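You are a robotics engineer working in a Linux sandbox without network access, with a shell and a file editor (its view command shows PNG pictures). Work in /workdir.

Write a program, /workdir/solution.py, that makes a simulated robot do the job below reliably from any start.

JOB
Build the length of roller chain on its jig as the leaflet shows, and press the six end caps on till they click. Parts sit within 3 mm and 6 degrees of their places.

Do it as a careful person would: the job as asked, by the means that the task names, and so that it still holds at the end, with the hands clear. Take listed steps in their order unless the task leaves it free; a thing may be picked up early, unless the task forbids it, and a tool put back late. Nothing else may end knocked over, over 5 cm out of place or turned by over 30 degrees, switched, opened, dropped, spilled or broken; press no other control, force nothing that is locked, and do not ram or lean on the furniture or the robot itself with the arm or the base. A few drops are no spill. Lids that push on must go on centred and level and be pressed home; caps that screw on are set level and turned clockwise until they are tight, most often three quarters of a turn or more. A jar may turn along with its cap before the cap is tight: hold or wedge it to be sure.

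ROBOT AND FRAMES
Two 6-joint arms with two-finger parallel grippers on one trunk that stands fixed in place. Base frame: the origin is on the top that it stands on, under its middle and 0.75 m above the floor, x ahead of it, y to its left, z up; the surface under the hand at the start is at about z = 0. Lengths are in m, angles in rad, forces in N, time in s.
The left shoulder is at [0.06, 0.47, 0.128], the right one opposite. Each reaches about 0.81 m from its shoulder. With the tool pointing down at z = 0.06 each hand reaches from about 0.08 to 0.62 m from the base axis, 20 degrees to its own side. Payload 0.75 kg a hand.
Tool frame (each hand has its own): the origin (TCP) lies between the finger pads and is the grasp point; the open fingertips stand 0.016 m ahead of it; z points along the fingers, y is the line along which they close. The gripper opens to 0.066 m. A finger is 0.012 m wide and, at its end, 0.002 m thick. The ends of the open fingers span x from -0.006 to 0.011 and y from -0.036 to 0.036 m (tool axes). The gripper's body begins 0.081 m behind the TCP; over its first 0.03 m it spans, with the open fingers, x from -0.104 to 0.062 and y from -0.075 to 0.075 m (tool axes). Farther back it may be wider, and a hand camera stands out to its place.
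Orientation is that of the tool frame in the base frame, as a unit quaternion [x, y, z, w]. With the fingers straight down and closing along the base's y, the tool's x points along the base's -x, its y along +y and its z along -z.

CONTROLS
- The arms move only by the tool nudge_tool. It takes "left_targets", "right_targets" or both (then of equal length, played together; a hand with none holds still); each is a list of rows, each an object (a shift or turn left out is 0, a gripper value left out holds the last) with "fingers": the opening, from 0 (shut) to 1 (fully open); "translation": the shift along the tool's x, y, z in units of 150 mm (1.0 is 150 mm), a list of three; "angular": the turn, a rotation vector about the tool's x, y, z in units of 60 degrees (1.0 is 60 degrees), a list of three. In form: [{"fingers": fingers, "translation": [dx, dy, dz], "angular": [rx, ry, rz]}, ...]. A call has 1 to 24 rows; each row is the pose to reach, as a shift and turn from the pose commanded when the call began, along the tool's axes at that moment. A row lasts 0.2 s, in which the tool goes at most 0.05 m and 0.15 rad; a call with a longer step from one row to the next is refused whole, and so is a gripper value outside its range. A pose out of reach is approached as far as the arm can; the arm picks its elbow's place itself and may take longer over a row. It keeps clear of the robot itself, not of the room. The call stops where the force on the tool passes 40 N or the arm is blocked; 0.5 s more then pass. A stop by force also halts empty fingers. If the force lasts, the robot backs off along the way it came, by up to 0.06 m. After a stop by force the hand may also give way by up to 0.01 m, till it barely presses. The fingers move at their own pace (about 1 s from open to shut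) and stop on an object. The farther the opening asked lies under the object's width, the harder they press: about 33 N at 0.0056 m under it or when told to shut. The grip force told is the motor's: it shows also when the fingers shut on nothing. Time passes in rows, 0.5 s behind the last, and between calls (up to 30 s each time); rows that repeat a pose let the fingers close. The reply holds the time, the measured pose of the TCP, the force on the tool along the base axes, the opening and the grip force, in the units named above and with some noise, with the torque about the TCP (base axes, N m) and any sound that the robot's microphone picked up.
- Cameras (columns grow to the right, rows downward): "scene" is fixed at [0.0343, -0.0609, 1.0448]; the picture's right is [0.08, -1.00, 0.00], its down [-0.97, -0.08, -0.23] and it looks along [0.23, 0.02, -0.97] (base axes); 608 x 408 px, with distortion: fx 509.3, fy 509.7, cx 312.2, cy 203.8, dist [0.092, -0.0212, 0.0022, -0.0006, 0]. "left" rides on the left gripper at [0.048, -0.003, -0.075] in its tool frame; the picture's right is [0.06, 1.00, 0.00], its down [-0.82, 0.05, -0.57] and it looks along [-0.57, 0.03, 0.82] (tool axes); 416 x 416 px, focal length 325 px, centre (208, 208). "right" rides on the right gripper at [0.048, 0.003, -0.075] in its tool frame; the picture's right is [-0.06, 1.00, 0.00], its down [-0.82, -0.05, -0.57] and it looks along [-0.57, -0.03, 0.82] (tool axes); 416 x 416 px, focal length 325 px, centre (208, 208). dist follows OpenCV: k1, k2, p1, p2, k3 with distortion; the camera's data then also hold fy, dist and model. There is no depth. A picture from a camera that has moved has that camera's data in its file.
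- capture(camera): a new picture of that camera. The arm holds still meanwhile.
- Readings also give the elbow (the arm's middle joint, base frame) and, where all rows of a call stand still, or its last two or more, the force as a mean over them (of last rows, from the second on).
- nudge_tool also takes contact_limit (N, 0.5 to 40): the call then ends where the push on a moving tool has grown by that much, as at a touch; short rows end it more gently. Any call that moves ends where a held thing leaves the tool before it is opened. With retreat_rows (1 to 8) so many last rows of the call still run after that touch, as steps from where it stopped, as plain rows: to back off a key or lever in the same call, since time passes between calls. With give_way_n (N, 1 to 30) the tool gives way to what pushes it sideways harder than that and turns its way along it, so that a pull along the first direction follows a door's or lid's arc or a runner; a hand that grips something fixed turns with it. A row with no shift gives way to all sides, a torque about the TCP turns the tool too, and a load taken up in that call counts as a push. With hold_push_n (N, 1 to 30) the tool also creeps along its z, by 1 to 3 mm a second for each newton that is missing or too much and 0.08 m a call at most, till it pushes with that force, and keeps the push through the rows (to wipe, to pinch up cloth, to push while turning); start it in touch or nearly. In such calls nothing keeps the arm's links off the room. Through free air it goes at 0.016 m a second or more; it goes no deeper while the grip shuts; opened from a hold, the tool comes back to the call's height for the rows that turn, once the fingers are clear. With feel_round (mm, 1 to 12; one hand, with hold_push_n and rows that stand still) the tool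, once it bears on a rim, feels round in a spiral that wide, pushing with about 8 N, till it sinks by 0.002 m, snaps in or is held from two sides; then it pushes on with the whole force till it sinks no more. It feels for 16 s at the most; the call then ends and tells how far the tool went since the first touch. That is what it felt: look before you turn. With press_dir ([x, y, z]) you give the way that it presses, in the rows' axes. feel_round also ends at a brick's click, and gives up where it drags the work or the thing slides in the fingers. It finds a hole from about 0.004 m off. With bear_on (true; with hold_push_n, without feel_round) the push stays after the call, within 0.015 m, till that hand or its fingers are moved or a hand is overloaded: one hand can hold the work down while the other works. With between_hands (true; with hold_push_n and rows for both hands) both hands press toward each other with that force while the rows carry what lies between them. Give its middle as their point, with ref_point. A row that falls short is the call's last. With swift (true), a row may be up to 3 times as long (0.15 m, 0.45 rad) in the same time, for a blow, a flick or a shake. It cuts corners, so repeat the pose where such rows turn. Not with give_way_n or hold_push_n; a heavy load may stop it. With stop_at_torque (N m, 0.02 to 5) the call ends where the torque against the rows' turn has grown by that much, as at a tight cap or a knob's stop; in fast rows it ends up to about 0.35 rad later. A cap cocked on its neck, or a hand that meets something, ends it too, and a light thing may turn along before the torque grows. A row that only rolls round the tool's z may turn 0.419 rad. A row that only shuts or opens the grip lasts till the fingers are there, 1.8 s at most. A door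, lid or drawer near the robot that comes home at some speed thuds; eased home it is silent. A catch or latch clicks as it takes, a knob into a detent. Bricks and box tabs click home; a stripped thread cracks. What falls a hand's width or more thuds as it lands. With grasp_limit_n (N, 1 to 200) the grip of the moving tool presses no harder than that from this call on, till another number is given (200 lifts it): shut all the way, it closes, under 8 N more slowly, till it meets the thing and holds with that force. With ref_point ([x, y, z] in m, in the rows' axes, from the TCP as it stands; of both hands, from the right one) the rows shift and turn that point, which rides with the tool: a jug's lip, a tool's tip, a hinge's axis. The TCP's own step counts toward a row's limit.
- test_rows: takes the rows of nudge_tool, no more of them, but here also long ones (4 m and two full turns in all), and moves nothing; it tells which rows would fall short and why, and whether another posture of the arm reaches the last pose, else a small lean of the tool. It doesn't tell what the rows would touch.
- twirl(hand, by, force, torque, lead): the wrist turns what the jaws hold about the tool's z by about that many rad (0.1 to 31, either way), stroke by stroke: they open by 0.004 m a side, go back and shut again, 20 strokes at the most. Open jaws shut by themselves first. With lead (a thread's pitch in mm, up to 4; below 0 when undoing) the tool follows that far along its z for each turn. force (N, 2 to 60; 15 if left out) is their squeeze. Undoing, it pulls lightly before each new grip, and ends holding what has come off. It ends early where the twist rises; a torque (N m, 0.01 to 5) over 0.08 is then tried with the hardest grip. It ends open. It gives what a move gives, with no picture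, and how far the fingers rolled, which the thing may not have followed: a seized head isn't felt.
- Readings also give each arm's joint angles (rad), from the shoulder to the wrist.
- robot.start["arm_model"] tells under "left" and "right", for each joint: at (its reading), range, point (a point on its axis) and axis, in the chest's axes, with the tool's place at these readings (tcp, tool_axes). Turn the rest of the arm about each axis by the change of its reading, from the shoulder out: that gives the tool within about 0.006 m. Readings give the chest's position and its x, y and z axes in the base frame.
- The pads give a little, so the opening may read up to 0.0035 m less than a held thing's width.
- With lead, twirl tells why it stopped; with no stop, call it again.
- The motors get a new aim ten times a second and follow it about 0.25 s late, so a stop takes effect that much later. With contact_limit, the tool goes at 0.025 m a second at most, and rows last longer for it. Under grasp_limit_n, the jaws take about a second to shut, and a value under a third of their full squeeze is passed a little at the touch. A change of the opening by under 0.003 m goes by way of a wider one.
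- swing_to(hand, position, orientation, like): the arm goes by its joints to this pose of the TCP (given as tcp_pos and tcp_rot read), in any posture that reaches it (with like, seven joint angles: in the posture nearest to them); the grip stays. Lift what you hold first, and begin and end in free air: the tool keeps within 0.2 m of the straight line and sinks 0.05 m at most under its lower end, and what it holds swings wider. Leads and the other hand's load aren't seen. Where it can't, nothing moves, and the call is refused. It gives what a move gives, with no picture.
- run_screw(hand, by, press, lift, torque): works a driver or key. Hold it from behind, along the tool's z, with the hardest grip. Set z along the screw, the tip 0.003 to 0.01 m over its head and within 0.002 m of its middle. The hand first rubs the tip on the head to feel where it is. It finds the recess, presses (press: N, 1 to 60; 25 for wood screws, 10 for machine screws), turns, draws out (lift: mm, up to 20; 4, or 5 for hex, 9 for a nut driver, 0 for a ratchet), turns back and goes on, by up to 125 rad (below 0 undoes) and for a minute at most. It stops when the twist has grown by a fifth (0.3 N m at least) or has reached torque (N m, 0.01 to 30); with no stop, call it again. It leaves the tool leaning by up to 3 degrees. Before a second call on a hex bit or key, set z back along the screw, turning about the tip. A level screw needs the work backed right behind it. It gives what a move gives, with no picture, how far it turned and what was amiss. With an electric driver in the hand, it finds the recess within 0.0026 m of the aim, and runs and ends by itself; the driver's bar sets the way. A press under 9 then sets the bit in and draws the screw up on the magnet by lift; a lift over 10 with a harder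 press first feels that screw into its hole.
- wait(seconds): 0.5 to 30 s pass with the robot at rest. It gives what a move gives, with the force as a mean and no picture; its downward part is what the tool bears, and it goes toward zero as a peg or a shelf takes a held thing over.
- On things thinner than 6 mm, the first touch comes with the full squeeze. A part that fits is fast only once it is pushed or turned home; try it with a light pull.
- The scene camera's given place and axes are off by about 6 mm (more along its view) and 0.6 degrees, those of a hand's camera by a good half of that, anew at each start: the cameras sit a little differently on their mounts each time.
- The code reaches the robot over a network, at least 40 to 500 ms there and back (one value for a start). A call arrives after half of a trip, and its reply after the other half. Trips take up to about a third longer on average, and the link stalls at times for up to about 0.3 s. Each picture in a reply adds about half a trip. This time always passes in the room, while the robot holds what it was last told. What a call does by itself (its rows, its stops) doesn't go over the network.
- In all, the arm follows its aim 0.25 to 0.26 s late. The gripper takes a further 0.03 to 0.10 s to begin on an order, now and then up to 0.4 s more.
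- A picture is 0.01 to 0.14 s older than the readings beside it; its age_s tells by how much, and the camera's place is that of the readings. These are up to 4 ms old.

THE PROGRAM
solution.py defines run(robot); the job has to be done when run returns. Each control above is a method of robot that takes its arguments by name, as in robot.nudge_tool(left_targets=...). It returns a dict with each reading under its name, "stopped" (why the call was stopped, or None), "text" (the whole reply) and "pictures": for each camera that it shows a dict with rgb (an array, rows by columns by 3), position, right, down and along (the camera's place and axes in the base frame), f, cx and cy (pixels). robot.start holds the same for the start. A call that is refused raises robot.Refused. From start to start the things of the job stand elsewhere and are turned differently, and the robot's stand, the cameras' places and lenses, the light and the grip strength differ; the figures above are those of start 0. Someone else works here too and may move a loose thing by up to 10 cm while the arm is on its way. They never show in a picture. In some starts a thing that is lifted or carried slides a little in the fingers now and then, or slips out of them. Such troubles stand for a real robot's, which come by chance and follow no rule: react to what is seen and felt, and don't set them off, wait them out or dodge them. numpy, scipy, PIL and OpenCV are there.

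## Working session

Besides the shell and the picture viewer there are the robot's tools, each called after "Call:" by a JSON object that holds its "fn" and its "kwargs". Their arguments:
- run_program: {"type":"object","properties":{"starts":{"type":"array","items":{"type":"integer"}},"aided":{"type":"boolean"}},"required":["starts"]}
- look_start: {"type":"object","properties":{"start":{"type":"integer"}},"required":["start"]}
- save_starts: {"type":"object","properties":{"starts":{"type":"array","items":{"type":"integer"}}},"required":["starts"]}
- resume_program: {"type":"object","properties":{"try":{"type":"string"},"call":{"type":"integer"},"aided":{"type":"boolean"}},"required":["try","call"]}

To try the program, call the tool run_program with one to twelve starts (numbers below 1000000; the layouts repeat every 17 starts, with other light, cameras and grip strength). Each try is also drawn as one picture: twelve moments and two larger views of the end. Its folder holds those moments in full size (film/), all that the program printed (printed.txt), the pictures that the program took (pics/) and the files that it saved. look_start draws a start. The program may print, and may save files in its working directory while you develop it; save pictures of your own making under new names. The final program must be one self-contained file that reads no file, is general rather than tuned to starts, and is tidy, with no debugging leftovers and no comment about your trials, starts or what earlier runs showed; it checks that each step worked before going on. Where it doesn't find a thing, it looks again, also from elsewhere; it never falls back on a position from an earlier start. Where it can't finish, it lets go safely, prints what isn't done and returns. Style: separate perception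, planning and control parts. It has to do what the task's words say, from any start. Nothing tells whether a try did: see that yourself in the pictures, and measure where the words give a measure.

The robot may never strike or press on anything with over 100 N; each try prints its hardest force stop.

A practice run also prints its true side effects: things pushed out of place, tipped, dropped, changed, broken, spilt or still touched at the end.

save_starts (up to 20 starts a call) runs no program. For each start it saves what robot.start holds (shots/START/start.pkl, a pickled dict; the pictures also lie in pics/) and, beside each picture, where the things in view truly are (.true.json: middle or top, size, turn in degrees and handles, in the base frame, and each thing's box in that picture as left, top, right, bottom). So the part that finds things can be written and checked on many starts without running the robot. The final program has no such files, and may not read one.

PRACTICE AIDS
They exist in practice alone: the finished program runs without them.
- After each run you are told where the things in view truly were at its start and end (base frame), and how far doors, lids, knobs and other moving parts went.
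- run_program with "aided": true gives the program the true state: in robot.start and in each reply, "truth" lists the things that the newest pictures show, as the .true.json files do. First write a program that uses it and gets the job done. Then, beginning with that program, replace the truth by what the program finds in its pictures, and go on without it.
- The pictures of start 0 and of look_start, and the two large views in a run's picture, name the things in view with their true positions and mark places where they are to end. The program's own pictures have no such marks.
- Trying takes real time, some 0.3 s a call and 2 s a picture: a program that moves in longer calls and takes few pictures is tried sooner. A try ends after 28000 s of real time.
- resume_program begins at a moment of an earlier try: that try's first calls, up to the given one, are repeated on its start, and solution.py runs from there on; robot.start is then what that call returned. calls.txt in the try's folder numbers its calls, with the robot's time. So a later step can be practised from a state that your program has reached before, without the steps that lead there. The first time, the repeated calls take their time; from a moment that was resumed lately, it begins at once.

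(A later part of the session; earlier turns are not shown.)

```bash
cd /workdir; cat src/g_find.py src/h_planning.py
```

```text
# ======================================================================================================
# Perception: finding the trays, the leaflet and the parts
# ======================================================================================================

SIGHT_RANGE = 0.45
SURE, LIKELY, DOUBTFUL = 0.55, 0.44, 0.3        # shares of a thing's edges that the pictures bear out
QUARTER = np.pi / 2
# How a part may lie: its turn, the yaws to try, and how far along its own z the spot that gives it away may be (mm).
USUAL_RESTS = [(PIN_LINK, np.eye(3), range(0, 180, 10), 0), (INNER_LINK, np.eye(3), range(0, 180, 12), 0),
               (OUTER_PLATE, np.eye(3), range(0, 180, 12), 0), (ROLLER, np.eye(3), [0], 0), (END_CAP, np.eye(3), [0], 0),
               (END_CAP, rot_x(np.pi), [0], 0), (END_CAP, rot_x(QUARTER), range(0, 360, 20), 7)]
OTHER_RESTS = [(INNER_LINK, rot_x(QUARTER), range(0, 180, 12), 7)] \
    + [(ROLLER, rot_x(lean * DEG), range(0, 360, 6), along) for lean in (90, 78) for along in (20, 42, 64)] \
    + [(shape, turn, range(0, 360, 15), 0) for shape in (INNER_LINK, OUTER_PLATE)
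       for turn in (rot_y(20 * DEG), rot_x(22 * DEG))] \
    + [(PIN_LINK, rot_x(lean * DEG), range(0, 360, 5), along) for lean in (100, 92, 83, 73) for along in (10, 32)]


def find_tray(views, shape, low, high):
    """The tray within these bounds, or None."""
    chart = Chart(low, high, 2 * MM)
    tray = Thing(shape, chart.best_outline(chart.outlines(views, 16 * MM, 2 * MM), shape, ACROSS + steps(44, 2) * DEG)[1])
    fit(views, [Guess(tray, ON_TABLE)], (6, 4, 2))
    return tray if support(views, tray)[0] > DOUBTFUL else None


def find_leaflet(views):
    poses = [pose([0.5, 0, 6 * MM], rot_z(ACROSS + yaw) @ rot_x(-30 * DEG)) for yaw in steps(27, 3) * DEG]
    leaflet = search(views, LEAFLET, poses, grid(steps(0.12, 0.006), steps(0.25, 0.01), [0]), 3)[0][1]
    fit(views, [Guess(leaflet, ON_TABLE, pose(leaflet.pose[:3, 3]))], (10, 6, 4, 2))
    return leaflet if support(views, leaflet)[0] > LIKELY else None


def floor_height(points, fixtures):
    """The height of the table, or of the fixture, under each point."""
    height = np.zeros(len(points))
    for thing in fixtures:
        own = carry(inverse(thing.pose), points)
        for x, y, a, b, _, top in thing.shape.boxes:
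            height = np.maximum(height, top * ((np.abs(own[:, 0] - x) < a) & (np.abs(own[:, 1] - y) < b)))
    return height


def resting(shape, turn, along=0.0):
    """The shape's pose when it rests so turned on z = 0, with that point of its own z axis over the origin."""
    return pose(-turn[:, 2] * [1, 1, 0] * along - (np.vstack(shape.solids) @ turn[2]).min() * UP, turn)


def odd_spots(views, low, high, fixtures, others):
    """Places just above the table or a fixture where the views agree that something lies, the clearest first."""
    chart = Chart(low, high, 2.5 * MM)
    points = chart.places.reshape(-1, 3)
    points[:, 2] = np.minimum(floor_height(points, fixtures) + 7 * MM, 25 * MM)
    votes = np.array([np.where(norm(points - view.eye) < SIGHT_RANGE,
                               view.pick(view.oddness(fixtures, others), view.project(points)), np.inf) for view in views])
    count = np.isfinite(votes).sum(0)
    agreed = np.where(count > 1, np.take_along_axis(np.sort(votes, 0), count[None] // 4, 0)[0], 0)
    odd = cv2.GaussianBlur(agreed.reshape(chart.places.shape[:2]), (0, 0), 2).ravel()
    points, odd, spots = points[odd > 0.2], odd[odd > 0.2], []
    while odd.any():
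        peak = spot = points[odd.argmax()]
        for _ in range(3):
            spot = points[(norm(points - spot) < 0.022) & (odd > 0.6 * odd.max())].mean(0)
        spots.append(np.r_[spot[:2], peak[2]])
        odd[np.minimum(norm(points - peak), norm(points - spot)) < 0.018] = 0
    return spots


def views_of(views, point, scenery, most=6):
    """The nearest of the views that show the point."""
    showing = [view for view in views if norm(view.eye - point) < SIGHT_RANGE and view.shows(point[None], scenery)[0]]
    return sorted(showing, key=lambda view: norm(view.eye - point))[:most]


def around(things, point, but=None, within=0.15):
    return [thing for thing in things if thing is not but and thing.distance(point[None])[0] < within]


def suits(shape, colour):
    """Caps are orange, rollers blue, and the rest is steel."""
    red, green, blue = colour + 5
    if shape is END_CAP:
        return red > 1.33 * green
    return blue > 1.25 * red if shape is ROLLER else red < 1.2 * green and blue < 1.7 * red


def refit(views, part, scenery, tilt=0.01):
    """Fits a part that is known within a few millimetres, and notes how well the views bear it out."""
    scenery, about = around(scenery, part.middle, part), pose(part.middle)
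    poses = [about @ pose(turn=rot_z(yaw)) @ inverse(about) @ part.pose for yaw in steps(6, 3) * DEG]
    part = search(views, part.shape, poses, grid(steps(3 * MM, MM), steps(3 * MM, MM), [0]), 0.8, scenery)[0][1]
    fit(views, [Guess(part, [2 * MM, 2 * MM, 0.7 * MM + 0.02 * tilt, tilt, tilt, 0.1])],
        (2.5, 1.5, 1.5) if tilt < 0.05 else (4, 3, 2.5, 2, 1.5), scenery)
    part.share, amount = support(views, part, scenery)
    part.evidence = (part.share - DOUBTFUL) * amount
    return part


def sunk(part, things):
    """Whether the part reaches into the table or into one of the things."""
    return gaps(carry(part.pose, part.shape.balls[:, :3]), np.zeros(1), things).min() < -2.5 * MM


def identify(views, spot, rests, fixtures, scenery, tilt):
    """The part that best explains what the views show at this spot, or None."""
    colour = np.median([view.colours(view.project(spot[None]))[0] for view in views], 0)
    floors = np.unique(floor_height(spot + grid(steps(8 * MM, 8 * MM), steps(8 * MM, 8 * MM), [0]), fixtures))
    shifts, scenery = grid(steps(12 * MM, 2 * MM), steps(12 * MM, 2 * MM), [0]), around(scenery, spot)
    trials = []
    for (shape, turn, yaws, along), floor in itertools.product(rests, floors):
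        if suits(shape, colour):
            rest = resting(shape, turn, along * MM)
            poses = [pose([*spot[:2], floor], rot_z(yaw * DEG)) @ rest for yaw in yaws]
            trials.append(search(views[:4], shape, poses, shifts, 1.6, scenery)[0])
    trials = sorted(trials, key=lambda trial: -trial[0])[:4]
    parts = [refit(views, part, scenery, tilt) for score, part in trials if score > 0.2]
    return max((part for part in parts if part.evidence > 35 and not sunk(part, scenery)),
               key=lambda part: part.evidence, default=None)


def in_hand(view, held, pinch):
    """The held part as the view shows it, in the tool's frame; it may have slid or turned between the fingers."""
    expected, axes = view.tool @ held.pose, view.tool[:3, :3]
    about = view.tool @ pose(pinch)
    poses = [about @ pose(turn=rot_y(turn)) @ inverse(about) @ expected for turn in steps(24, 2) * DEG]
    slides = grid(steps(7 * MM, MM), [0], steps(7 * MM, MM)) @ axes.T
    trials = [Thing(held.shape, expected)] + [part for _, part in search([view], held.shape, poses, slides, 2.5)[:3]]
    for part in trials:
        fit([view], [Guess(part, [1.5 * MM, 0.5 * MM, 1.5 * MM, 0.015, 0.03, 0.02], about)], (7, 5, 3, 2, 1.5))
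        part.share = support([view], part)[0]
    best = max(trials, key=lambda part: part.share + 0.07 * (part is trials[0]))
    best.pose = inverse(view.tool) @ best.pose
    return best


# ======================================================================================================
# Perception: what is known of the table
# ======================================================================================================

PIN_TOP = 156 * MM
# The leaflet's steps: the part, its places along the jig (in half pitches), its height when seated, and the height
# at which it first meets the jig or the pins.
STEPS = [(PIN_LINK, (-4, 0, 4), 11.5 * MM, JIG.high[2]), (INNER_LINK, (-2, 2), 22.5 * MM, PIN_TOP),
         (OUTER_PLATE, (-4, 0, 4), 36.3 * MM, PIN_TOP), (ROLLER, (-5, -3, -1, 1, 3, 5), 38.5 * MM, PIN_TOP),
         (END_CAP, (-5, -3, -1, 1, 3, 5), 147.3 * MM, PIN_TOP)]
BODY = [Thing(POLE, pose())] + [Thing(post_shape('arm base', (106, 8), (70, 130)), pose([0.06, y, 0])) for y in (0.47, -0.47)]
TABLE_HALF_WIDTH = 0.66


class Slot(Thing):
    """A part's place in the chain."""

    def __init__(self, shape, T, entry, number):
        super().__init__(shape, T)
        self.name = '%s %d' % (shape.name, number)
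        self.depth = entry - T[2, 3]
        self.filled = self.home = False


class Scene:
    """The jig with its slots, the trays, the leaflet and the loose parts."""

    def __init__(self, jig):
        self.jig, self.trays, self.leaflet, self.loose = jig, [], None, []
        self.slots = [Slot(shape, jig.pose @ pose([place * PIN_X, 0, seat]), entry, i + 1)
                      for shape, places, seat, entry in STEPS for i, place in enumerate(places)]
        self.low = np.array([-0.03, jig.pose[1, 3] - TABLE_HALF_WIDTH + 0.03])
        self.high = np.array([0.7, jig.pose[1, 3] + TABLE_HALF_WIDTH - 0.03])

    @property
    def fixtures(self):
        return [self.jig] + self.trays

    @property
    def others(self):
        return BODY + [self.leaflet] * (self.leaflet is not None) + self.loose + [slot for slot in self.slots if slot.filled]

    @property
    def things(self):
        return self.fixtures + self.others

    def lacks(self, shape):
        return sum(slot.shape is shape and not slot.filled for slot in self.slots) \
            > sum(part.shape is shape for part in self.loose)

    @property
    def complete(self):
        return not any(self.lacks(step[0]) for step in STEPS)

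    def find_fixtures(self, views):
        middle = self.jig.pose[1, 3]
        trays = [find_tray(views, PLATE_TRAY, (0, middle - 0.05), (0.6, self.high[1] + 0.05)),
                 find_tray(views, ROLLER_TRAY, (0, self.low[1] - 0.05), (0.6, middle + 0.05))]
        self.trays = [tray for tray in trays if tray is not None]
        self.leaflet = find_leaflet(views) or self.leaflet

    def spots(self, views):
        return odd_spots(views, self.low, self.high, self.fixtures, self.others)

    def explain(self, views, spot, rests, tilt):
        rests = [rest for rest in rests if self.lacks(rest[0])]
        showing = views_of(views, spot, self.things)
        if len(showing) < 2 or any(part.distance(spot[None])[0] < 8 * MM for part in self.loose):
            return None
        return identify(showing, spot, rests, self.fixtures, self.things, tilt)

    def find_parts(self, views):
        """Adds the parts that lie as usual and show clearly; then, while some are lacking, the likeliest others."""
        for spot in self.spots(views)[:45]:
            part = None if self.complete else self.explain(views, spot, USUAL_RESTS, 0.01)
            if part is not None and part.share > SURE:
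                self.loose.append(part)
        if not self.complete:
            parts = [self.explain(views, spot, USUAL_RESTS + OTHER_RESTS, 0.12) for spot in self.spots(views)[:8]]
            for part in sorted(filter(None, parts), key=lambda part: -part.evidence):
                if part.share > LIKELY and self.lacks(part.shape) and not sunk(part, self.loose):
                    self.loose.append(part)

    def follow(self, views, part):
        """Fits a loose part anew. Returns whether it is still there."""
        level, tilted = (refit(views, part, self.things, tilt) for tilt in (0.01, 0.12))
        best = tilted if tilted.share > level.share + 0.06 else level
        if best.share > LIKELY - 0.04:
            part.pose = best.pose
        return best.share > LIKELY - 0.04

    def strays(self, views):
        """The trays and parts that the views should show well but don't."""
        strays = []
        for thing in self.trays + self.loose + [slot for slot in self.slots if slot.filled]:
            near = [view for view in views if norm(view.eye - thing.middle) < SIGHT_RANGE - 0.07]
            share, amount = support(near, thing, around(self.things, thing.middle, thing))
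            if amount > 80 and share < DOUBTFUL and refit(near, thing, self.things).share < DOUBTFUL + 0.05:
                strays.append(thing)
        return strays

    def height_in(self, views, slot):
        """The part that the views show in line with the slot, on its seat or above it."""
        scenery = around(self.things, slot.middle, slot)
        heights = np.arange(0, slot.depth + 4 * MM, 1.5 * MM)
        trials = [search(views, slot.shape, [shifted(slot.pose, height * UP)], grid(steps(MM, MM), steps(MM, MM), [0]),
                         1.0, scenery)[0] for height in heights]
        return refit(views, max(trials, key=lambda trial: trial[0])[1], scenery)


# ======================================================================================================
# Planning: room for the arms, routes and places to look from
# ======================================================================================================

# Balls that cover a finger and the hand's body, with a margin that grows away from the fingertips (mm, tool axes).
FINGER_BALLS = np.array([(x, y, z, radius) for z, far, near, y, radius in (
    (15.6, -1.2, 6.7, 1.0, 1.0), (12.5, -1.8, 6.8, 1.8, 2.2), (8, -2.6, 6.8, 2.9, 3.6), (2, -3.6, 6.9, 4.4, 5.2),
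    (-6, -5, 7, 6.3, 7.2), (-16, -7, 7.2, 9, 9.5), (-28, -9.5, 8.5, 12.5, 12), (-44, -12, 11, 15.5, 15.5),
    (-63, -9, 9, 16, 19)) for x in (far, near)]) * MM
BODY_BALLS = np.array([(x, y, -90, 26) for x in (-9, 9) for y in (-62, -37, -12, 12, 37, 62)]
                      + [(x, y, z, 31) for x, z in ((-72, -127), (-89, -114)) for y in (-7, 7)]
                      + [(0, 0, -125, 41), (0, 0, -165, 45), (0, 0, -200, 50), (51, 0, -80, 19), (34, 0, -82, 15),
                         (-46, 0, -132, 24)]) * MM
FOREARM_RADIUS, UPPER_ARM_RADIUS = 0.05, 0.052
BASE_GUARD = post_shape('arm base', (116, 84))        # the robot keeps its hands out of this
CLEAR_HEIGHT = 0.18         # nothing on the table but the leaflet reaches so high
SIGHT_ANGLE = 28 * DEG      # between the fingers and the middle of what they leave free of the picture


def hand_balls(opening, load=None):
    """Balls in the tool's frame; a load is a Thing whose pose is given in that frame."""
    finger = FINGER_BALLS + [0, opening / 2, 0, 0]
    held = [] if load is None else [np.column_stack([carry(load.pose, load.shape.balls[:, :3]), load.shape.balls[:, 3]])]
    return np.vstack([finger, finger * [1, -1, 1, 1], BODY_BALLS] + held)


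def room(kin, path, balls, things):
    """For each posture of the path, the least room that hand and forearm have to the things and to the robot."""
    chains = [kin.chain(q) for q in path]
    elbows, wrists = (np.array([chain[1][i] for chain in chains]) for i in (2, 3))
    forearm = wrists[:, None] + np.linspace(0.2, 1, 5)[:, None] * (elbows - wrists)[:, None]
    true = np.array([carry(kin.tool(q), balls[:, :3]) for q in path])
    read = np.array([carry(chain[0], balls[:, :3]) for chain in chains])
    body = [Thing(POLE, pose()), Thing(BASE_GUARD, pose(kin.shoulder * [1, 1, 0]))]
    upper = np.array([rot_z(kin.sign * q[0]) @ rot_y(q[1]) @ UP for q in path])[:, None]
    along = np.clip(((read - kin.shoulder) * upper).sum(2), 0, UPPER_ARM[2])[..., None]
    return np.min([gaps(true, balls[:, 3], things).min(1), gaps(read + 0.1 * UP, balls[:, 3], [
                       Thing(part.shape, shifted(part.pose, 0.1 * UP)) for part in body]).min(1),
                   gaps(forearm, FOREARM_RADIUS, list(things) + body[:1]).min(1),
                   (norm(read - kin.shoulder - along * upper) - balls[:, 3]).min(1) - UPPER_ARM_RADIUS], 0)


def strain(kin, q):
    """What a posture costs: near full stretch, a joint's end or a straight wrist the arm is less exact."""
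    stretch = norm(kin.chain(q)[1][3] - kin.shoulder)
    spare = np.minimum(q - JOINT_LOW, JOINT_HIGH - q)
    return (max(stretch - 0.54, 0) / 0.035) ** 2 + (np.maximum(1 - spare / 0.12, 0) ** 2).sum() \
        + (max(0.6 - q[4], 0) / 0.3) ** 2


def within_reach(kin, T):
    """The joint angles for this pose; where it is out of reach, those for a pose nearer to the shoulder."""
    wrist = T[:3, 3] - HAND_LENGTH * T[:3, 2] - kin.shoulder
    out = np.hypot(wrist[0], wrist[1])
    most = np.sqrt(max((WRIST_REACH - 0.008) ** 2 - wrist[2] ** 2, 0.01))
    return np.clip(kin.solve(shifted(T, wrist * [1, 1, 0] * min(most / out - 1, 0)), False), JOINT_LOW, JOINT_HIGH)


def rise(kin, q, balls, height):
    """The postures from q up to where the hand and its load are wholly above this height."""
    T = kin.tool(q)
    lack = height - (carry(T, balls[:, :3])[:, 2] - balls[:, 3]).min()
    return [q] + [within_reach(kin, shifted(T, h * UP)) for h in np.linspace(0, lack, max(int(lack / 0.02) + 2, 1))[1:]
                  if lack > 0]


def in_rows(kin, postures, step=0.03, turn=0.1):
    """A path through the postures, cut into rows that are no longer than this."""
    postures = np.array(postures)
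    lengths = [0.0]
    for a, b in zip(postures, postures[1:]):
        twists = np.array([kin.jacobian(q) @ (b - a) for q in (a, (a + b) / 2, b)])
        lengths.append(lengths[-1] + max(norm(twists[:, :3]).max() / step, norm(twists[:, 3:]).max() / turn,
                                         np.abs(b - a).max() / turn / 1.5, 1e-6))
    marks = np.linspace(0, lengths[-1], int(np.ceil(lengths[-1])) + 1)[1:]
    return np.column_stack([np.interp(marks, lengths, joint) for joint in postures.T])


def route(kin, start, goal, balls, things):
    """Rows that go up, over everything and down to the goal, or None. Close postures are joined directly."""
    def clear(postures, margin, floor):
        path = in_rows(kin, postures, 0.012, 0.06)
        lowest = min((carry(kin.tool(q), balls[:, :3])[:, 2] - balls[:, 3]).min() for q in path)
        ends = room(kin, [postures[0], postures[-1]], balls, things).min()
        return lowest > floor and room(kin, path, balls, things).min() > min(margin, ends - 0.002)

    if norm(kin.tool(start)[:3, 3] - kin.tool(goal)[:3, 3]) < 0.06 and clear([start, goal], 0.012, 0):
        return in_rows(kin, [start, goal])
    up, down = rise(kin, start, balls, CLEAR_HEIGHT + 0.01), rise(kin, goal, balls, CLEAR_HEIGHT + 0.01)[::-1]
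    chance = np.random.default_rng(0)
    for attempt in range(150):
        stray = min(attempt, 30) / 30 * (chance.normal(size=6) * [0.3, 0.25, 0.3, 0.4, 0.4, 0.6] - [0, 0.3, 0, 0, 0, 0])
        over = [up[-1], np.clip((up[-1] + down[0]) / 2 + stray, JOINT_LOW, JOINT_HIGH), down[0]]
        if clear(over, 0.015, CLEAR_HEIGHT - 0.012):
            return in_rows(kin, up + over + down)
    return None


def viewpoint(kin, q_now, target, height, things, earlier, tilts=(8, 22, 36), roll_worth=0.0):
    """A posture with the hand at this height, from which the camera sees the target from another side than in
    the earlier views, or None."""
    options = []
    for azimuth, tilt in grid(np.arange(-180, 180, 22.5), tilts) * DEG:
        turn = hand_turn(azimuth, tilt - SIGHT_ANGLE)
        sight = turn @ [-np.sin(SIGHT_ANGLE), 0, np.cos(SIGHT_ANGLE)]
        to_eye = turn @ kin.mount()[:3, 3]
        eye = target + sight * (height + to_eye[2] - target[2]) / sight[2]
        q = kin.solve(pose(eye - to_eye, turn))
        if q is not None:
            news = min([angle_between(sight, target - view.eye) + roll_worth * angle_between(turn[:, 1], view.tool[:3, 1])
                        for view in earlier] + [0.7 + roll_worth])
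            hidden = any(thing.hides(target[None], eye, 0.004)[0] for thing in things
                         if thing.distance(target[None])[0] > 0.012)
            options.append((0.05 * np.abs(q - q_now).max() + 0.1 * strain(kin, q) + hidden - news, tuple(q)))
    balls = hand_balls(FULL_OPENING)
    return next((np.array(q) for _, q in sorted(options) if room(kin, [np.array(q)], balls, things)[0] > 0.012), None)
```

```bash
cd /workdir; cat src/hh_moves.py src/i_control.py
```

```text
# ======================================================================================================
# Planning: grasps, and the moves that take a part to its slot
# ======================================================================================================

class Grasp:
    """A way to hold a part: the pads close on a point of its axis, which lies so deep along the fingers (mm)."""

    def __init__(self, height, azimuth, lean, depth, width, cost):
        self.pinch = np.array([0.175 * depth, 0, depth]) * MM
        self.pose = pose([0, 0, height * MM], hand_turn(azimuth * DEG, lean * DEG)) @ pose(-self.pinch)
        self.width, self.cost = width * MM, cost


def grasps(height, azimuth, width, leans, best_lean, depths, cost):
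    return [Grasp(height, azimuth, lean, depth, width, cost + min(((lean - best_lean) / 35) ** 2, 2) + 0.4 * i)
            for lean in leans for i, depth in enumerate(depths)]


def turns(count, flips):
    return [pose(turn=rot_z(2 * np.pi * i / count)) @ flip for i in range(count) for flip in flips]


def flip_of(shape):
    return pose(2 * shape.middle, rot_x(np.pi))


ENDS, SIDES_ON = 90, 0      # the azimuths at which the fingers close along a link and across it
GRASPS = {
    PIN_LINK: grasps(60, ENDS, 37.1, range(-35, 76, 10), 33, (4, 12, 14.5), 0)
    + grasps(80, ENDS, 37.1, range(-35, 76, 10), 25, (4, 12, 14.5), 0.6)
    + grasps(105, ENDS, 37.1, range(-35, 76, 10), 20, (4, 12, 15), 1.5),
    INNER_LINK: grasps(7, ENDS, 47.4, range(-45, 66, 10), 25, (11.5, 13.5), 0)
    + grasps(7, SIDES_ON, 15.7, range(-30, 46, 15), 0, (11.5, 13.5), 0.5),
    OUTER_PLATE: grasps(1.1, SIDES_ON, 15.7, range(-30, 46, 10), 0, (12,), 0)
    + grasps(1.1, SIDES_ON, 15.7, (0,), 0, (15.6,), 1.5) + grasps(1.1, ENDS, 47.4, (0,), 0, (15.6,), 2.5),
    ROLLER: grasps(96, SIDES_ON, 20.5, range(-45, 76, 10), 5, (4, 9.5), 0),
    END_CAP: grasps(8.5, SIDES_ON, 15.8, range(-40, 66, 10), 5, (12, 13.5), 0)
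    + grasps(6.5, SIDES_ON, 15.8, [*range(-150, -115, 5), *range(125, 151, 5)], 0, (13.5,), 0)}
SYMMETRIES = {shape: turns(count, [pose()] + [flip_of(shape)] * flips) for shape, count, flips in (
    (PIN_LINK, 2, False), (INNER_LINK, 2, True), (OUTER_PLATE, 2, True), (ROLLER, 16, True), (END_CAP, 16, False))}
# How a part may be set down on the way: its turn and the yaws to try.
WAYSIDE_RESTS = {PIN_LINK: [(np.eye(3), range(0, 180, 30))], OUTER_PLATE: [(np.eye(3), range(0, 180, 30))],
                 INNER_LINK: [(np.eye(3), range(0, 180, 30)), (rot_x(QUARTER), range(0, 180, 45))],
                 ROLLER: [(np.eye(3), [0])], END_CAP: [(np.eye(3), [0]), (rot_x(103 * DEG), range(0, 360, 45))]}
PICK_SPARES, RELEASE_SPARE = (18 * MM, 8 * MM), 7 * MM      # how much wider than the part the fingers stand
HOVER = 22 * MM
EXTRA_MOVE = 3.0


class Hold:
    """A hand at a site: the part's pose there, the fingers' opening, and how far above that pose the hand stops."""

    def __init__(self, cost, T=None, opening=0.0, short=0.0):
        self.cost, self.pose, self.opening, self.short = cost, T, opening, short


class Site:
    """A place where a part is taken up or set down. It goes straight up or down there by the lift."""

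    def __init__(self, shape, T, things, shunned=(), slot=None):
        self.shape, self.pose, self.slot, self.shunned = shape, T, slot, shunned
        self.things = things
        self.lift = HOVER + (0.01 if slot is None else slot.depth)
        self.most_fall = 0.0 if slot is None else max(slot.depth - 0.035, 0)
        self.spares = PICK_SPARES if slot is None else (RELEASE_SPARE,)
        self.known_reaches, self.known_holds = {}, {}

    def reaches(self, kin, grasp):
        """The like poses of the part that the arm reaches with this grasp, as (cost, pose), the cheapest first."""
        if (kin, grasp) not in self.known_reaches:
            found = []
            for T in self.pose @ np.array(SYMMETRIES[self.shape]):
                tool = T @ grasp.pose
                if tool[2, 2] < -0.25 and abs(tool[2, 1]) < 0.38:
                    high = kin.solve(shifted(tool, self.lift * UP))
                    low = None if high is None else kin.solve(tool)
                    if low is not None and np.abs(high - low).max() < 1:
                        failures = sum(side == kin.side and norm(to_twist(inverse(failed) @ tool) * SHUN_SCALE) < 1
                                       for side, failed in self.shunned)
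                        found.append((max(strain(kin, high), strain(kin, low)) + 10 * tool[2, 1] ** 2 + 2.5 * failures, T))
            self.known_reaches[kin, grasp] = sorted(found, key=lambda entry: entry[0])
        return self.known_reaches[kin, grasp]

    def least_cost(self, kin, grasp):
        return min([cost for cost, _ in self.reaches(kin, grasp)[:1]] + [np.inf])

    def hold(self, kin, grasp):
        """The best hold with this grasp that has room."""
        if (kin, grasp) not in self.known_holds:
            best = Hold(np.inf)
            for (cost, T), (i, spare) in itertools.product(self.reaches(kin, grasp), enumerate(self.spares)):
                if cost + 0.7 * i < best.cost:
                    hold = self.try_hold(kin, T, grasp.pose, min(grasp.width + spare, FULL_OPENING))
                    hold.cost += cost + 0.7 * i
                    best = min(best, hold, key=lambda option: option.cost)
            self.known_holds[kin, grasp] = best
        return self.known_holds[kin, grasp]

    def try_hold(self, kin, T, grasp_pose, opening):
        """What it costs in room and in fall to come down to the part at this pose, or to leave from it."""
        heights = np.linspace(0, self.lift, int(self.lift / 0.008) + 2)
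        path = [kin.solve(shifted(T @ grasp_pose, height * UP)) for height in heights]
        if any(q is None for q in path):
            return Hold(np.inf)
        bare, laden = hand_balls(opening), hand_balls(opening, Thing(self.shape, inverse(grasp_pose)))
        things = around(self.things, carry(T, self.shape.middle), None, 0.35) + [Thing(self.shape, T)]
        tight = room(kin, path, bare, things) < -0.5 * MM
        lowest = np.flatnonzero(tight).max() + 2 if tight.any() else 0
        if lowest >= len(path) or heights[lowest] > self.most_fall:
            return Hold(np.inf)
        upper = rise(kin, path[-1], laden, CLEAR_HEIGHT + 0.01)
        if min(room(kin, upper, laden, things[:-1]).min(), room(kin, upper, bare, things).min()) < 0:
            return Hold(np.inf)
        wide = bare + np.outer(np.clip((0.01 - bare[:, 2]) * 0.12, 0, 0.009), [0, 0, 0, 1])
        squeeze = max(-room(kin, path[lowest::2] + upper, wide, things).min(), 0)
        return Hold((squeeze / 0.006) ** 2 + heights[lowest] / 0.05, T, opening, heights[lowest])


SHUN_SCALE = np.array([1 / 0.025] * 3 + [1 / 0.3] * 3)


class Move:
    """One hand takes a part from one site to another."""

    def __init__(self, cost, kin=None, grasp=None, start=None, end=None):
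        self.cost, self.kin, self.grasp, self.start, self.end = cost, kin, grasp, start, end
        self.part = None


def best_move(kins, start, end, limit=np.inf):
    options = [(grasp.cost + start.least_cost(kin, grasp), kin, grasp) for kin in kins for grasp in GRASPS[start.shape]]
    options = [(cost + end.least_cost(kin, grasp), kin, grasp) for cost, kin, grasp in options if cost < limit]
    best = Move(np.inf)
    for bound, kin, grasp in sorted(options, key=lambda option: option[0]):
        if bound >= min(best.cost, limit):
            break
        cost = grasp.cost + start.hold(kin, grasp).cost
        if cost < min(best.cost, limit) and cost + end.hold(kin, grasp).cost < best.cost:
            best = Move(cost + end.hold(kin, grasp).cost, kin, grasp, start, end)
    return best


def waysides(shape, things, near, shunned=()):
    """Sites on the bare table where a part can wait for another grasp: between the arms, or near a given point."""
    points = grid(np.arange(0.12, 0.45, 0.02), np.arange(-0.4, 0.41, 0.02), [0.02])
    free = np.min([thing.distance(points * [1, 1, 0] + height * UP) for thing in things for height in (0.005, 0.1)], 0)
    spots = []
    for y in (0, 0, near[1] / 4, -near[1] / 8, near[1] / 2):
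        merit = np.minimum(free, 0.075) - 0.25 * np.abs(points[:, 1] - y) - 0.08 * np.abs(points[:, 0] - 0.22) \
            - (free < 0.04) - sum(norm(points - spot) < 0.055 for spot in spots + [near])
        spots.append(points[merit.argmax()])
    return [Site(shape, pose(spot * [1, 1, 0], rot_z(yaw * DEG)) @ resting(shape, turn, shape.middle[2]), things, shunned)
            for turn, yaws in WAYSIDE_RESTS[shape] for spot in spots for yaw in yaws]


def plan_part(kins, part, slot, things, shunned):
    """The first move of the best way from the part to the slot: straight there, or by way of a wayside."""
    things = [thing for thing in things if thing is not part]
    start, end = Site(part.shape, part.pose, things, shunned), Site(part.shape, slot.pose, things, shunned, slot)
    best = best_move(kins, start, end)
    for count, wayside in enumerate(waysides(part.shape, things, part.middle, shunned) if best.cost > EXTRA_MOVE else ()):
        if best.cost < EXTRA_MOVE + 1 + 0.25 * count:
            break
        second = best_move(kins, wayside, end, best.cost - EXTRA_MOVE)
        first = best_move(kins, start, wayside, best.cost - EXTRA_MOVE - second.cost) if second.kin else second
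        if first.cost + second.cost + EXTRA_MOVE < best.cost:
            best = Move(first.cost + second.cost + EXTRA_MOVE, first.kin, first.grasp, start, wayside)
    best.part = part
    return best


def plan_step(kins, scene, slots, things, shunned, latest):
    """The next move towards filling one of these slots, or None. Parts and slots are paired across the table; the
    part that was last set down goes first."""
    slots = sorted(slots, key=lambda slot: slot.middle[1])
    parts = sorted((part for part in scene.loose if part.shape is slots[0].shape), key=lambda part: part.middle[1])
    pairs = list(zip(parts, slots))[::-1]
    pairs = [pair for pair in [latest] if pair and pair[0] in parts and pair[1] in slots] + pairs
    best = Move(np.inf)
    for part, slot in pairs:
        move = plan_part(kins, part, slot, things, shunned)
        move.slot = slot
        best = min(best, move, key=lambda option: option.cost)
        if best.cost < 3 * EXTRA_MOVE:
            break
    return best if best.kin else None


# ======================================================================================================
# Control: the arms
# ======================================================================================================

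DRAG = np.array([0.003, 0.008, 0.0065, 0.002, 0.0015, 0.001])       # how far a sliding joint trails its aim
STICK = np.array([0.0055, 0.014, 0.012, 0.0055, 0.0055, 0.0055])    # how far it may lie from it at rest
ROW_SHIFT, ROW_TURN, MOST_ROWS = 0.15, np.pi / 3, 24


class Arm:
    """Moves one hand to true poses. It keeps count of how far each motor's aim leads its joint (the slack)."""

    def __init__(self, rig, kinematics):
        self.rig, self.kin, self.side = rig, kinematics, kinematics.side
        self.q, self.slack = np.zeros(6), np.zeros(6)
        self.opening = FULL_OPENING

    def read(self, reply):
        turn = Rotation.from_quat(reply[self.side + '_tcp_rot']).as_matrix()
        self.moved_to(self.kin.refine(np.delete(reply[self.side + '_joint angles'], 2),
                                      np.array(reply[self.side + '_tcp_pos']), turn, 0.001))
        self.opening = reply[self.side + '_opening']

    def moved_to(self, q):
        self.slack, self.q = self.slack - (q - self.q) * self.q.any(), q

    def look(self):
        picture = self.rig.call('capture', camera=self.side)['pictures'][self.side]
        T = camera_pose(picture) @ inverse(self.kin.given_mount)
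        self.moved_to(self.kin.refine(self.q, T[:3, 3], T[:3, :3], 0.0001))
        return View(picture, self.kin, self.q, self.opening)

    @property
    def tool(self):
        return self.kin.tool(self.q)

    def send(self, aims, opening=None, touching=False, **options):
        """Plays these joint aims, one a row. Returns whether the call ran to its end."""
        start, before = inverse(self.kin.read_pose(self.q + self.slack)), self.q
        rows = []
        for aim in aims:
            twist = to_twist(start @ self.kin.read_pose(aim))
            rows.append({'translation': (twist[:3] / ROW_SHIFT).tolist(), 'angular': (twist[3:] / ROW_TURN).tolist()})
            if opening is not None:
                rows[-1]['fingers'] = float(np.clip(opening / FULL_OPENING, 0, 1))
        reply = self.rig.call('nudge_tool', **{self.side + '_targets': rows}, **options)
        if reply['stopped'] or 'out of reach' in reply['text']:
            self.slack = np.zeros(6)
            return False
        self.slack = aims[-1] - self.q
        if not touching:
            way, last = np.sign(self.q - before), aims[-1] - aims[max(len(aims) - 3, 0)]
            slid = (np.abs(self.q - before) > 0.0025) & (way * last >= 0)
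            self.slack = np.clip(self.slack + 0.45 * slid * (way * DRAG - self.slack), -1.2 * STICK, 1.2 * STICK)
        return True

    def follow(self, path, opening=None, touching=False, **options):
        """Goes through these joint angles, one a row, leading each joint by its drag."""
        for first in range(0, len(path), MOST_ROWS - 1):
            aims, at, lead = [], self.q, self.slack
            for q in path[first:first + MOST_ROWS - 1]:
                moving = np.abs(q - at) > 0.25 * DRAG + 0.0007
                lead = np.where(moving, np.sign(q - at) * DRAG, lead if aims else 0)
                at = np.where(moving, q, at)
                aims.append(q + lead)
            if not self.send(aims + aims[-1:], opening, touching, **options):
                return False
        return True

    def line(self, goal, step=0.02, turn=0.1, **options):
        """A straight move, in rows of this length and this turn."""
        start = self.tool
        twist = to_twist(inverse(start) @ goal)
        count = int(np.ceil(max(norm(twist[:3]) / step, norm(twist[3:]) / turn, 1)))
        return self.follow([self.kin.solve(between(start, goal, (i + 1) / count), False) for i in range(count)],
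                           **options)

    def miss(self, goal, points, dip=False):
        """How far points that ride with the tool lie from where the goal puts them; with dip, as they will
        lie once the shoulder alone has brought them to the goal's height."""
        q = self.q + (self.dip_to(goal, points) if dip else 0)
        return carry(self.kin.tool(q), points) - carry(goal, points)

    def dip_to(self, goal, points):
        """The shoulder's turn that brings the points to the goal's height."""
        shoulder = np.array([0, 0.01, 0, 0, 0, 0])
        now, turned, wanted = (carry(T, points)[:, 2].mean() for T in (self.tool, self.kin.tool(self.q + shoulder), goal))
        return shoulder * (wanted - now) / (turned - now)

    def aim(self, goal, points, within=0.35 * MM, dip=False, tries=12):
        """Brings the points over their places with the wrist alone, whose steps are the finest."""
        urge = np.zeros(3)
        for _ in range(tries):
            miss = self.miss(goal, points, dip)[:, :2]
            if norm(miss).max() < within:
                break
            now = carry(self.tool, points)
            slopes = np.array([(carry(self.kin.tool(self.q + 1e-3 * step), points) - now)[:, :2].ravel() / 1e-3
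                               for step in np.eye(6)[3:]]).T
            turn = np.linalg.solve(slopes.T @ slopes + 0.008 ** 2 * np.eye(3), -slopes.T @ miss.ravel())
            moving = np.abs(turn) * np.abs(slopes).max(0) > 0.45 * within
            lead = np.sign(turn) * np.maximum(np.abs(turn) + DRAG[3:], 0.6 * STICK[3:]) + urge * (urge * turn > 0)
            before = self.q
            self.send([self.q + np.r_[0, 0, 0, lead * moving]] * 2)
            stuck = moving & (np.sign(turn) * (self.q - before)[3:] < 0.3 * np.abs(turn))
            urge = np.where(stuck, urge * (urge * turn > 0) + 0.0013 * np.sign(turn), 0.5 * urge)
        return norm(self.miss(goal, points, dip)[:, :2]).max()

    def dip(self, goal, points, step=1.5 * MM, **options):
        """Lowers the points to the goal's height with the shoulder alone, so that the aim is kept."""
        turn = self.dip_to(goal, points)
        count = int(np.ceil(abs(self.miss(goal, points)[:, 2].mean()) / step)) + 1
        lead = np.sign(turn) * DRAG
        return self.send([self.q + lead + turn * min(i + 1, count) / count for i in range(count + 1)][-MOST_ROWS:],
                         touching=True, **options)

    def set_fingers(self, opening, **options):
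        self.send([self.q + self.slack] * 2, opening, True, **options)


class Rig:
    """The robot: both arms, kept up to date with every reply."""

    def __init__(self, robot):
        self.robot, self.heard = robot, []
        self.arms = [Arm(self, Kinematics(side)) for side in SIDES]
        for arm in self.arms:
            arm.read(robot.start)
            arm.kin.given_mount = inverse(arm.kin.read_pose(arm.q)) @ camera_pose(robot.start['pictures'][arm.side])

    def call(self, name, **arguments):
        reply = getattr(self.robot, name)(**arguments)
        if 'left_tcp_pos' in reply:
            for arm in self.arms:
                arm.read(reply)
        if reply.get('heard'):
            self.heard.append(str(reply['heard']))
        return reply
```

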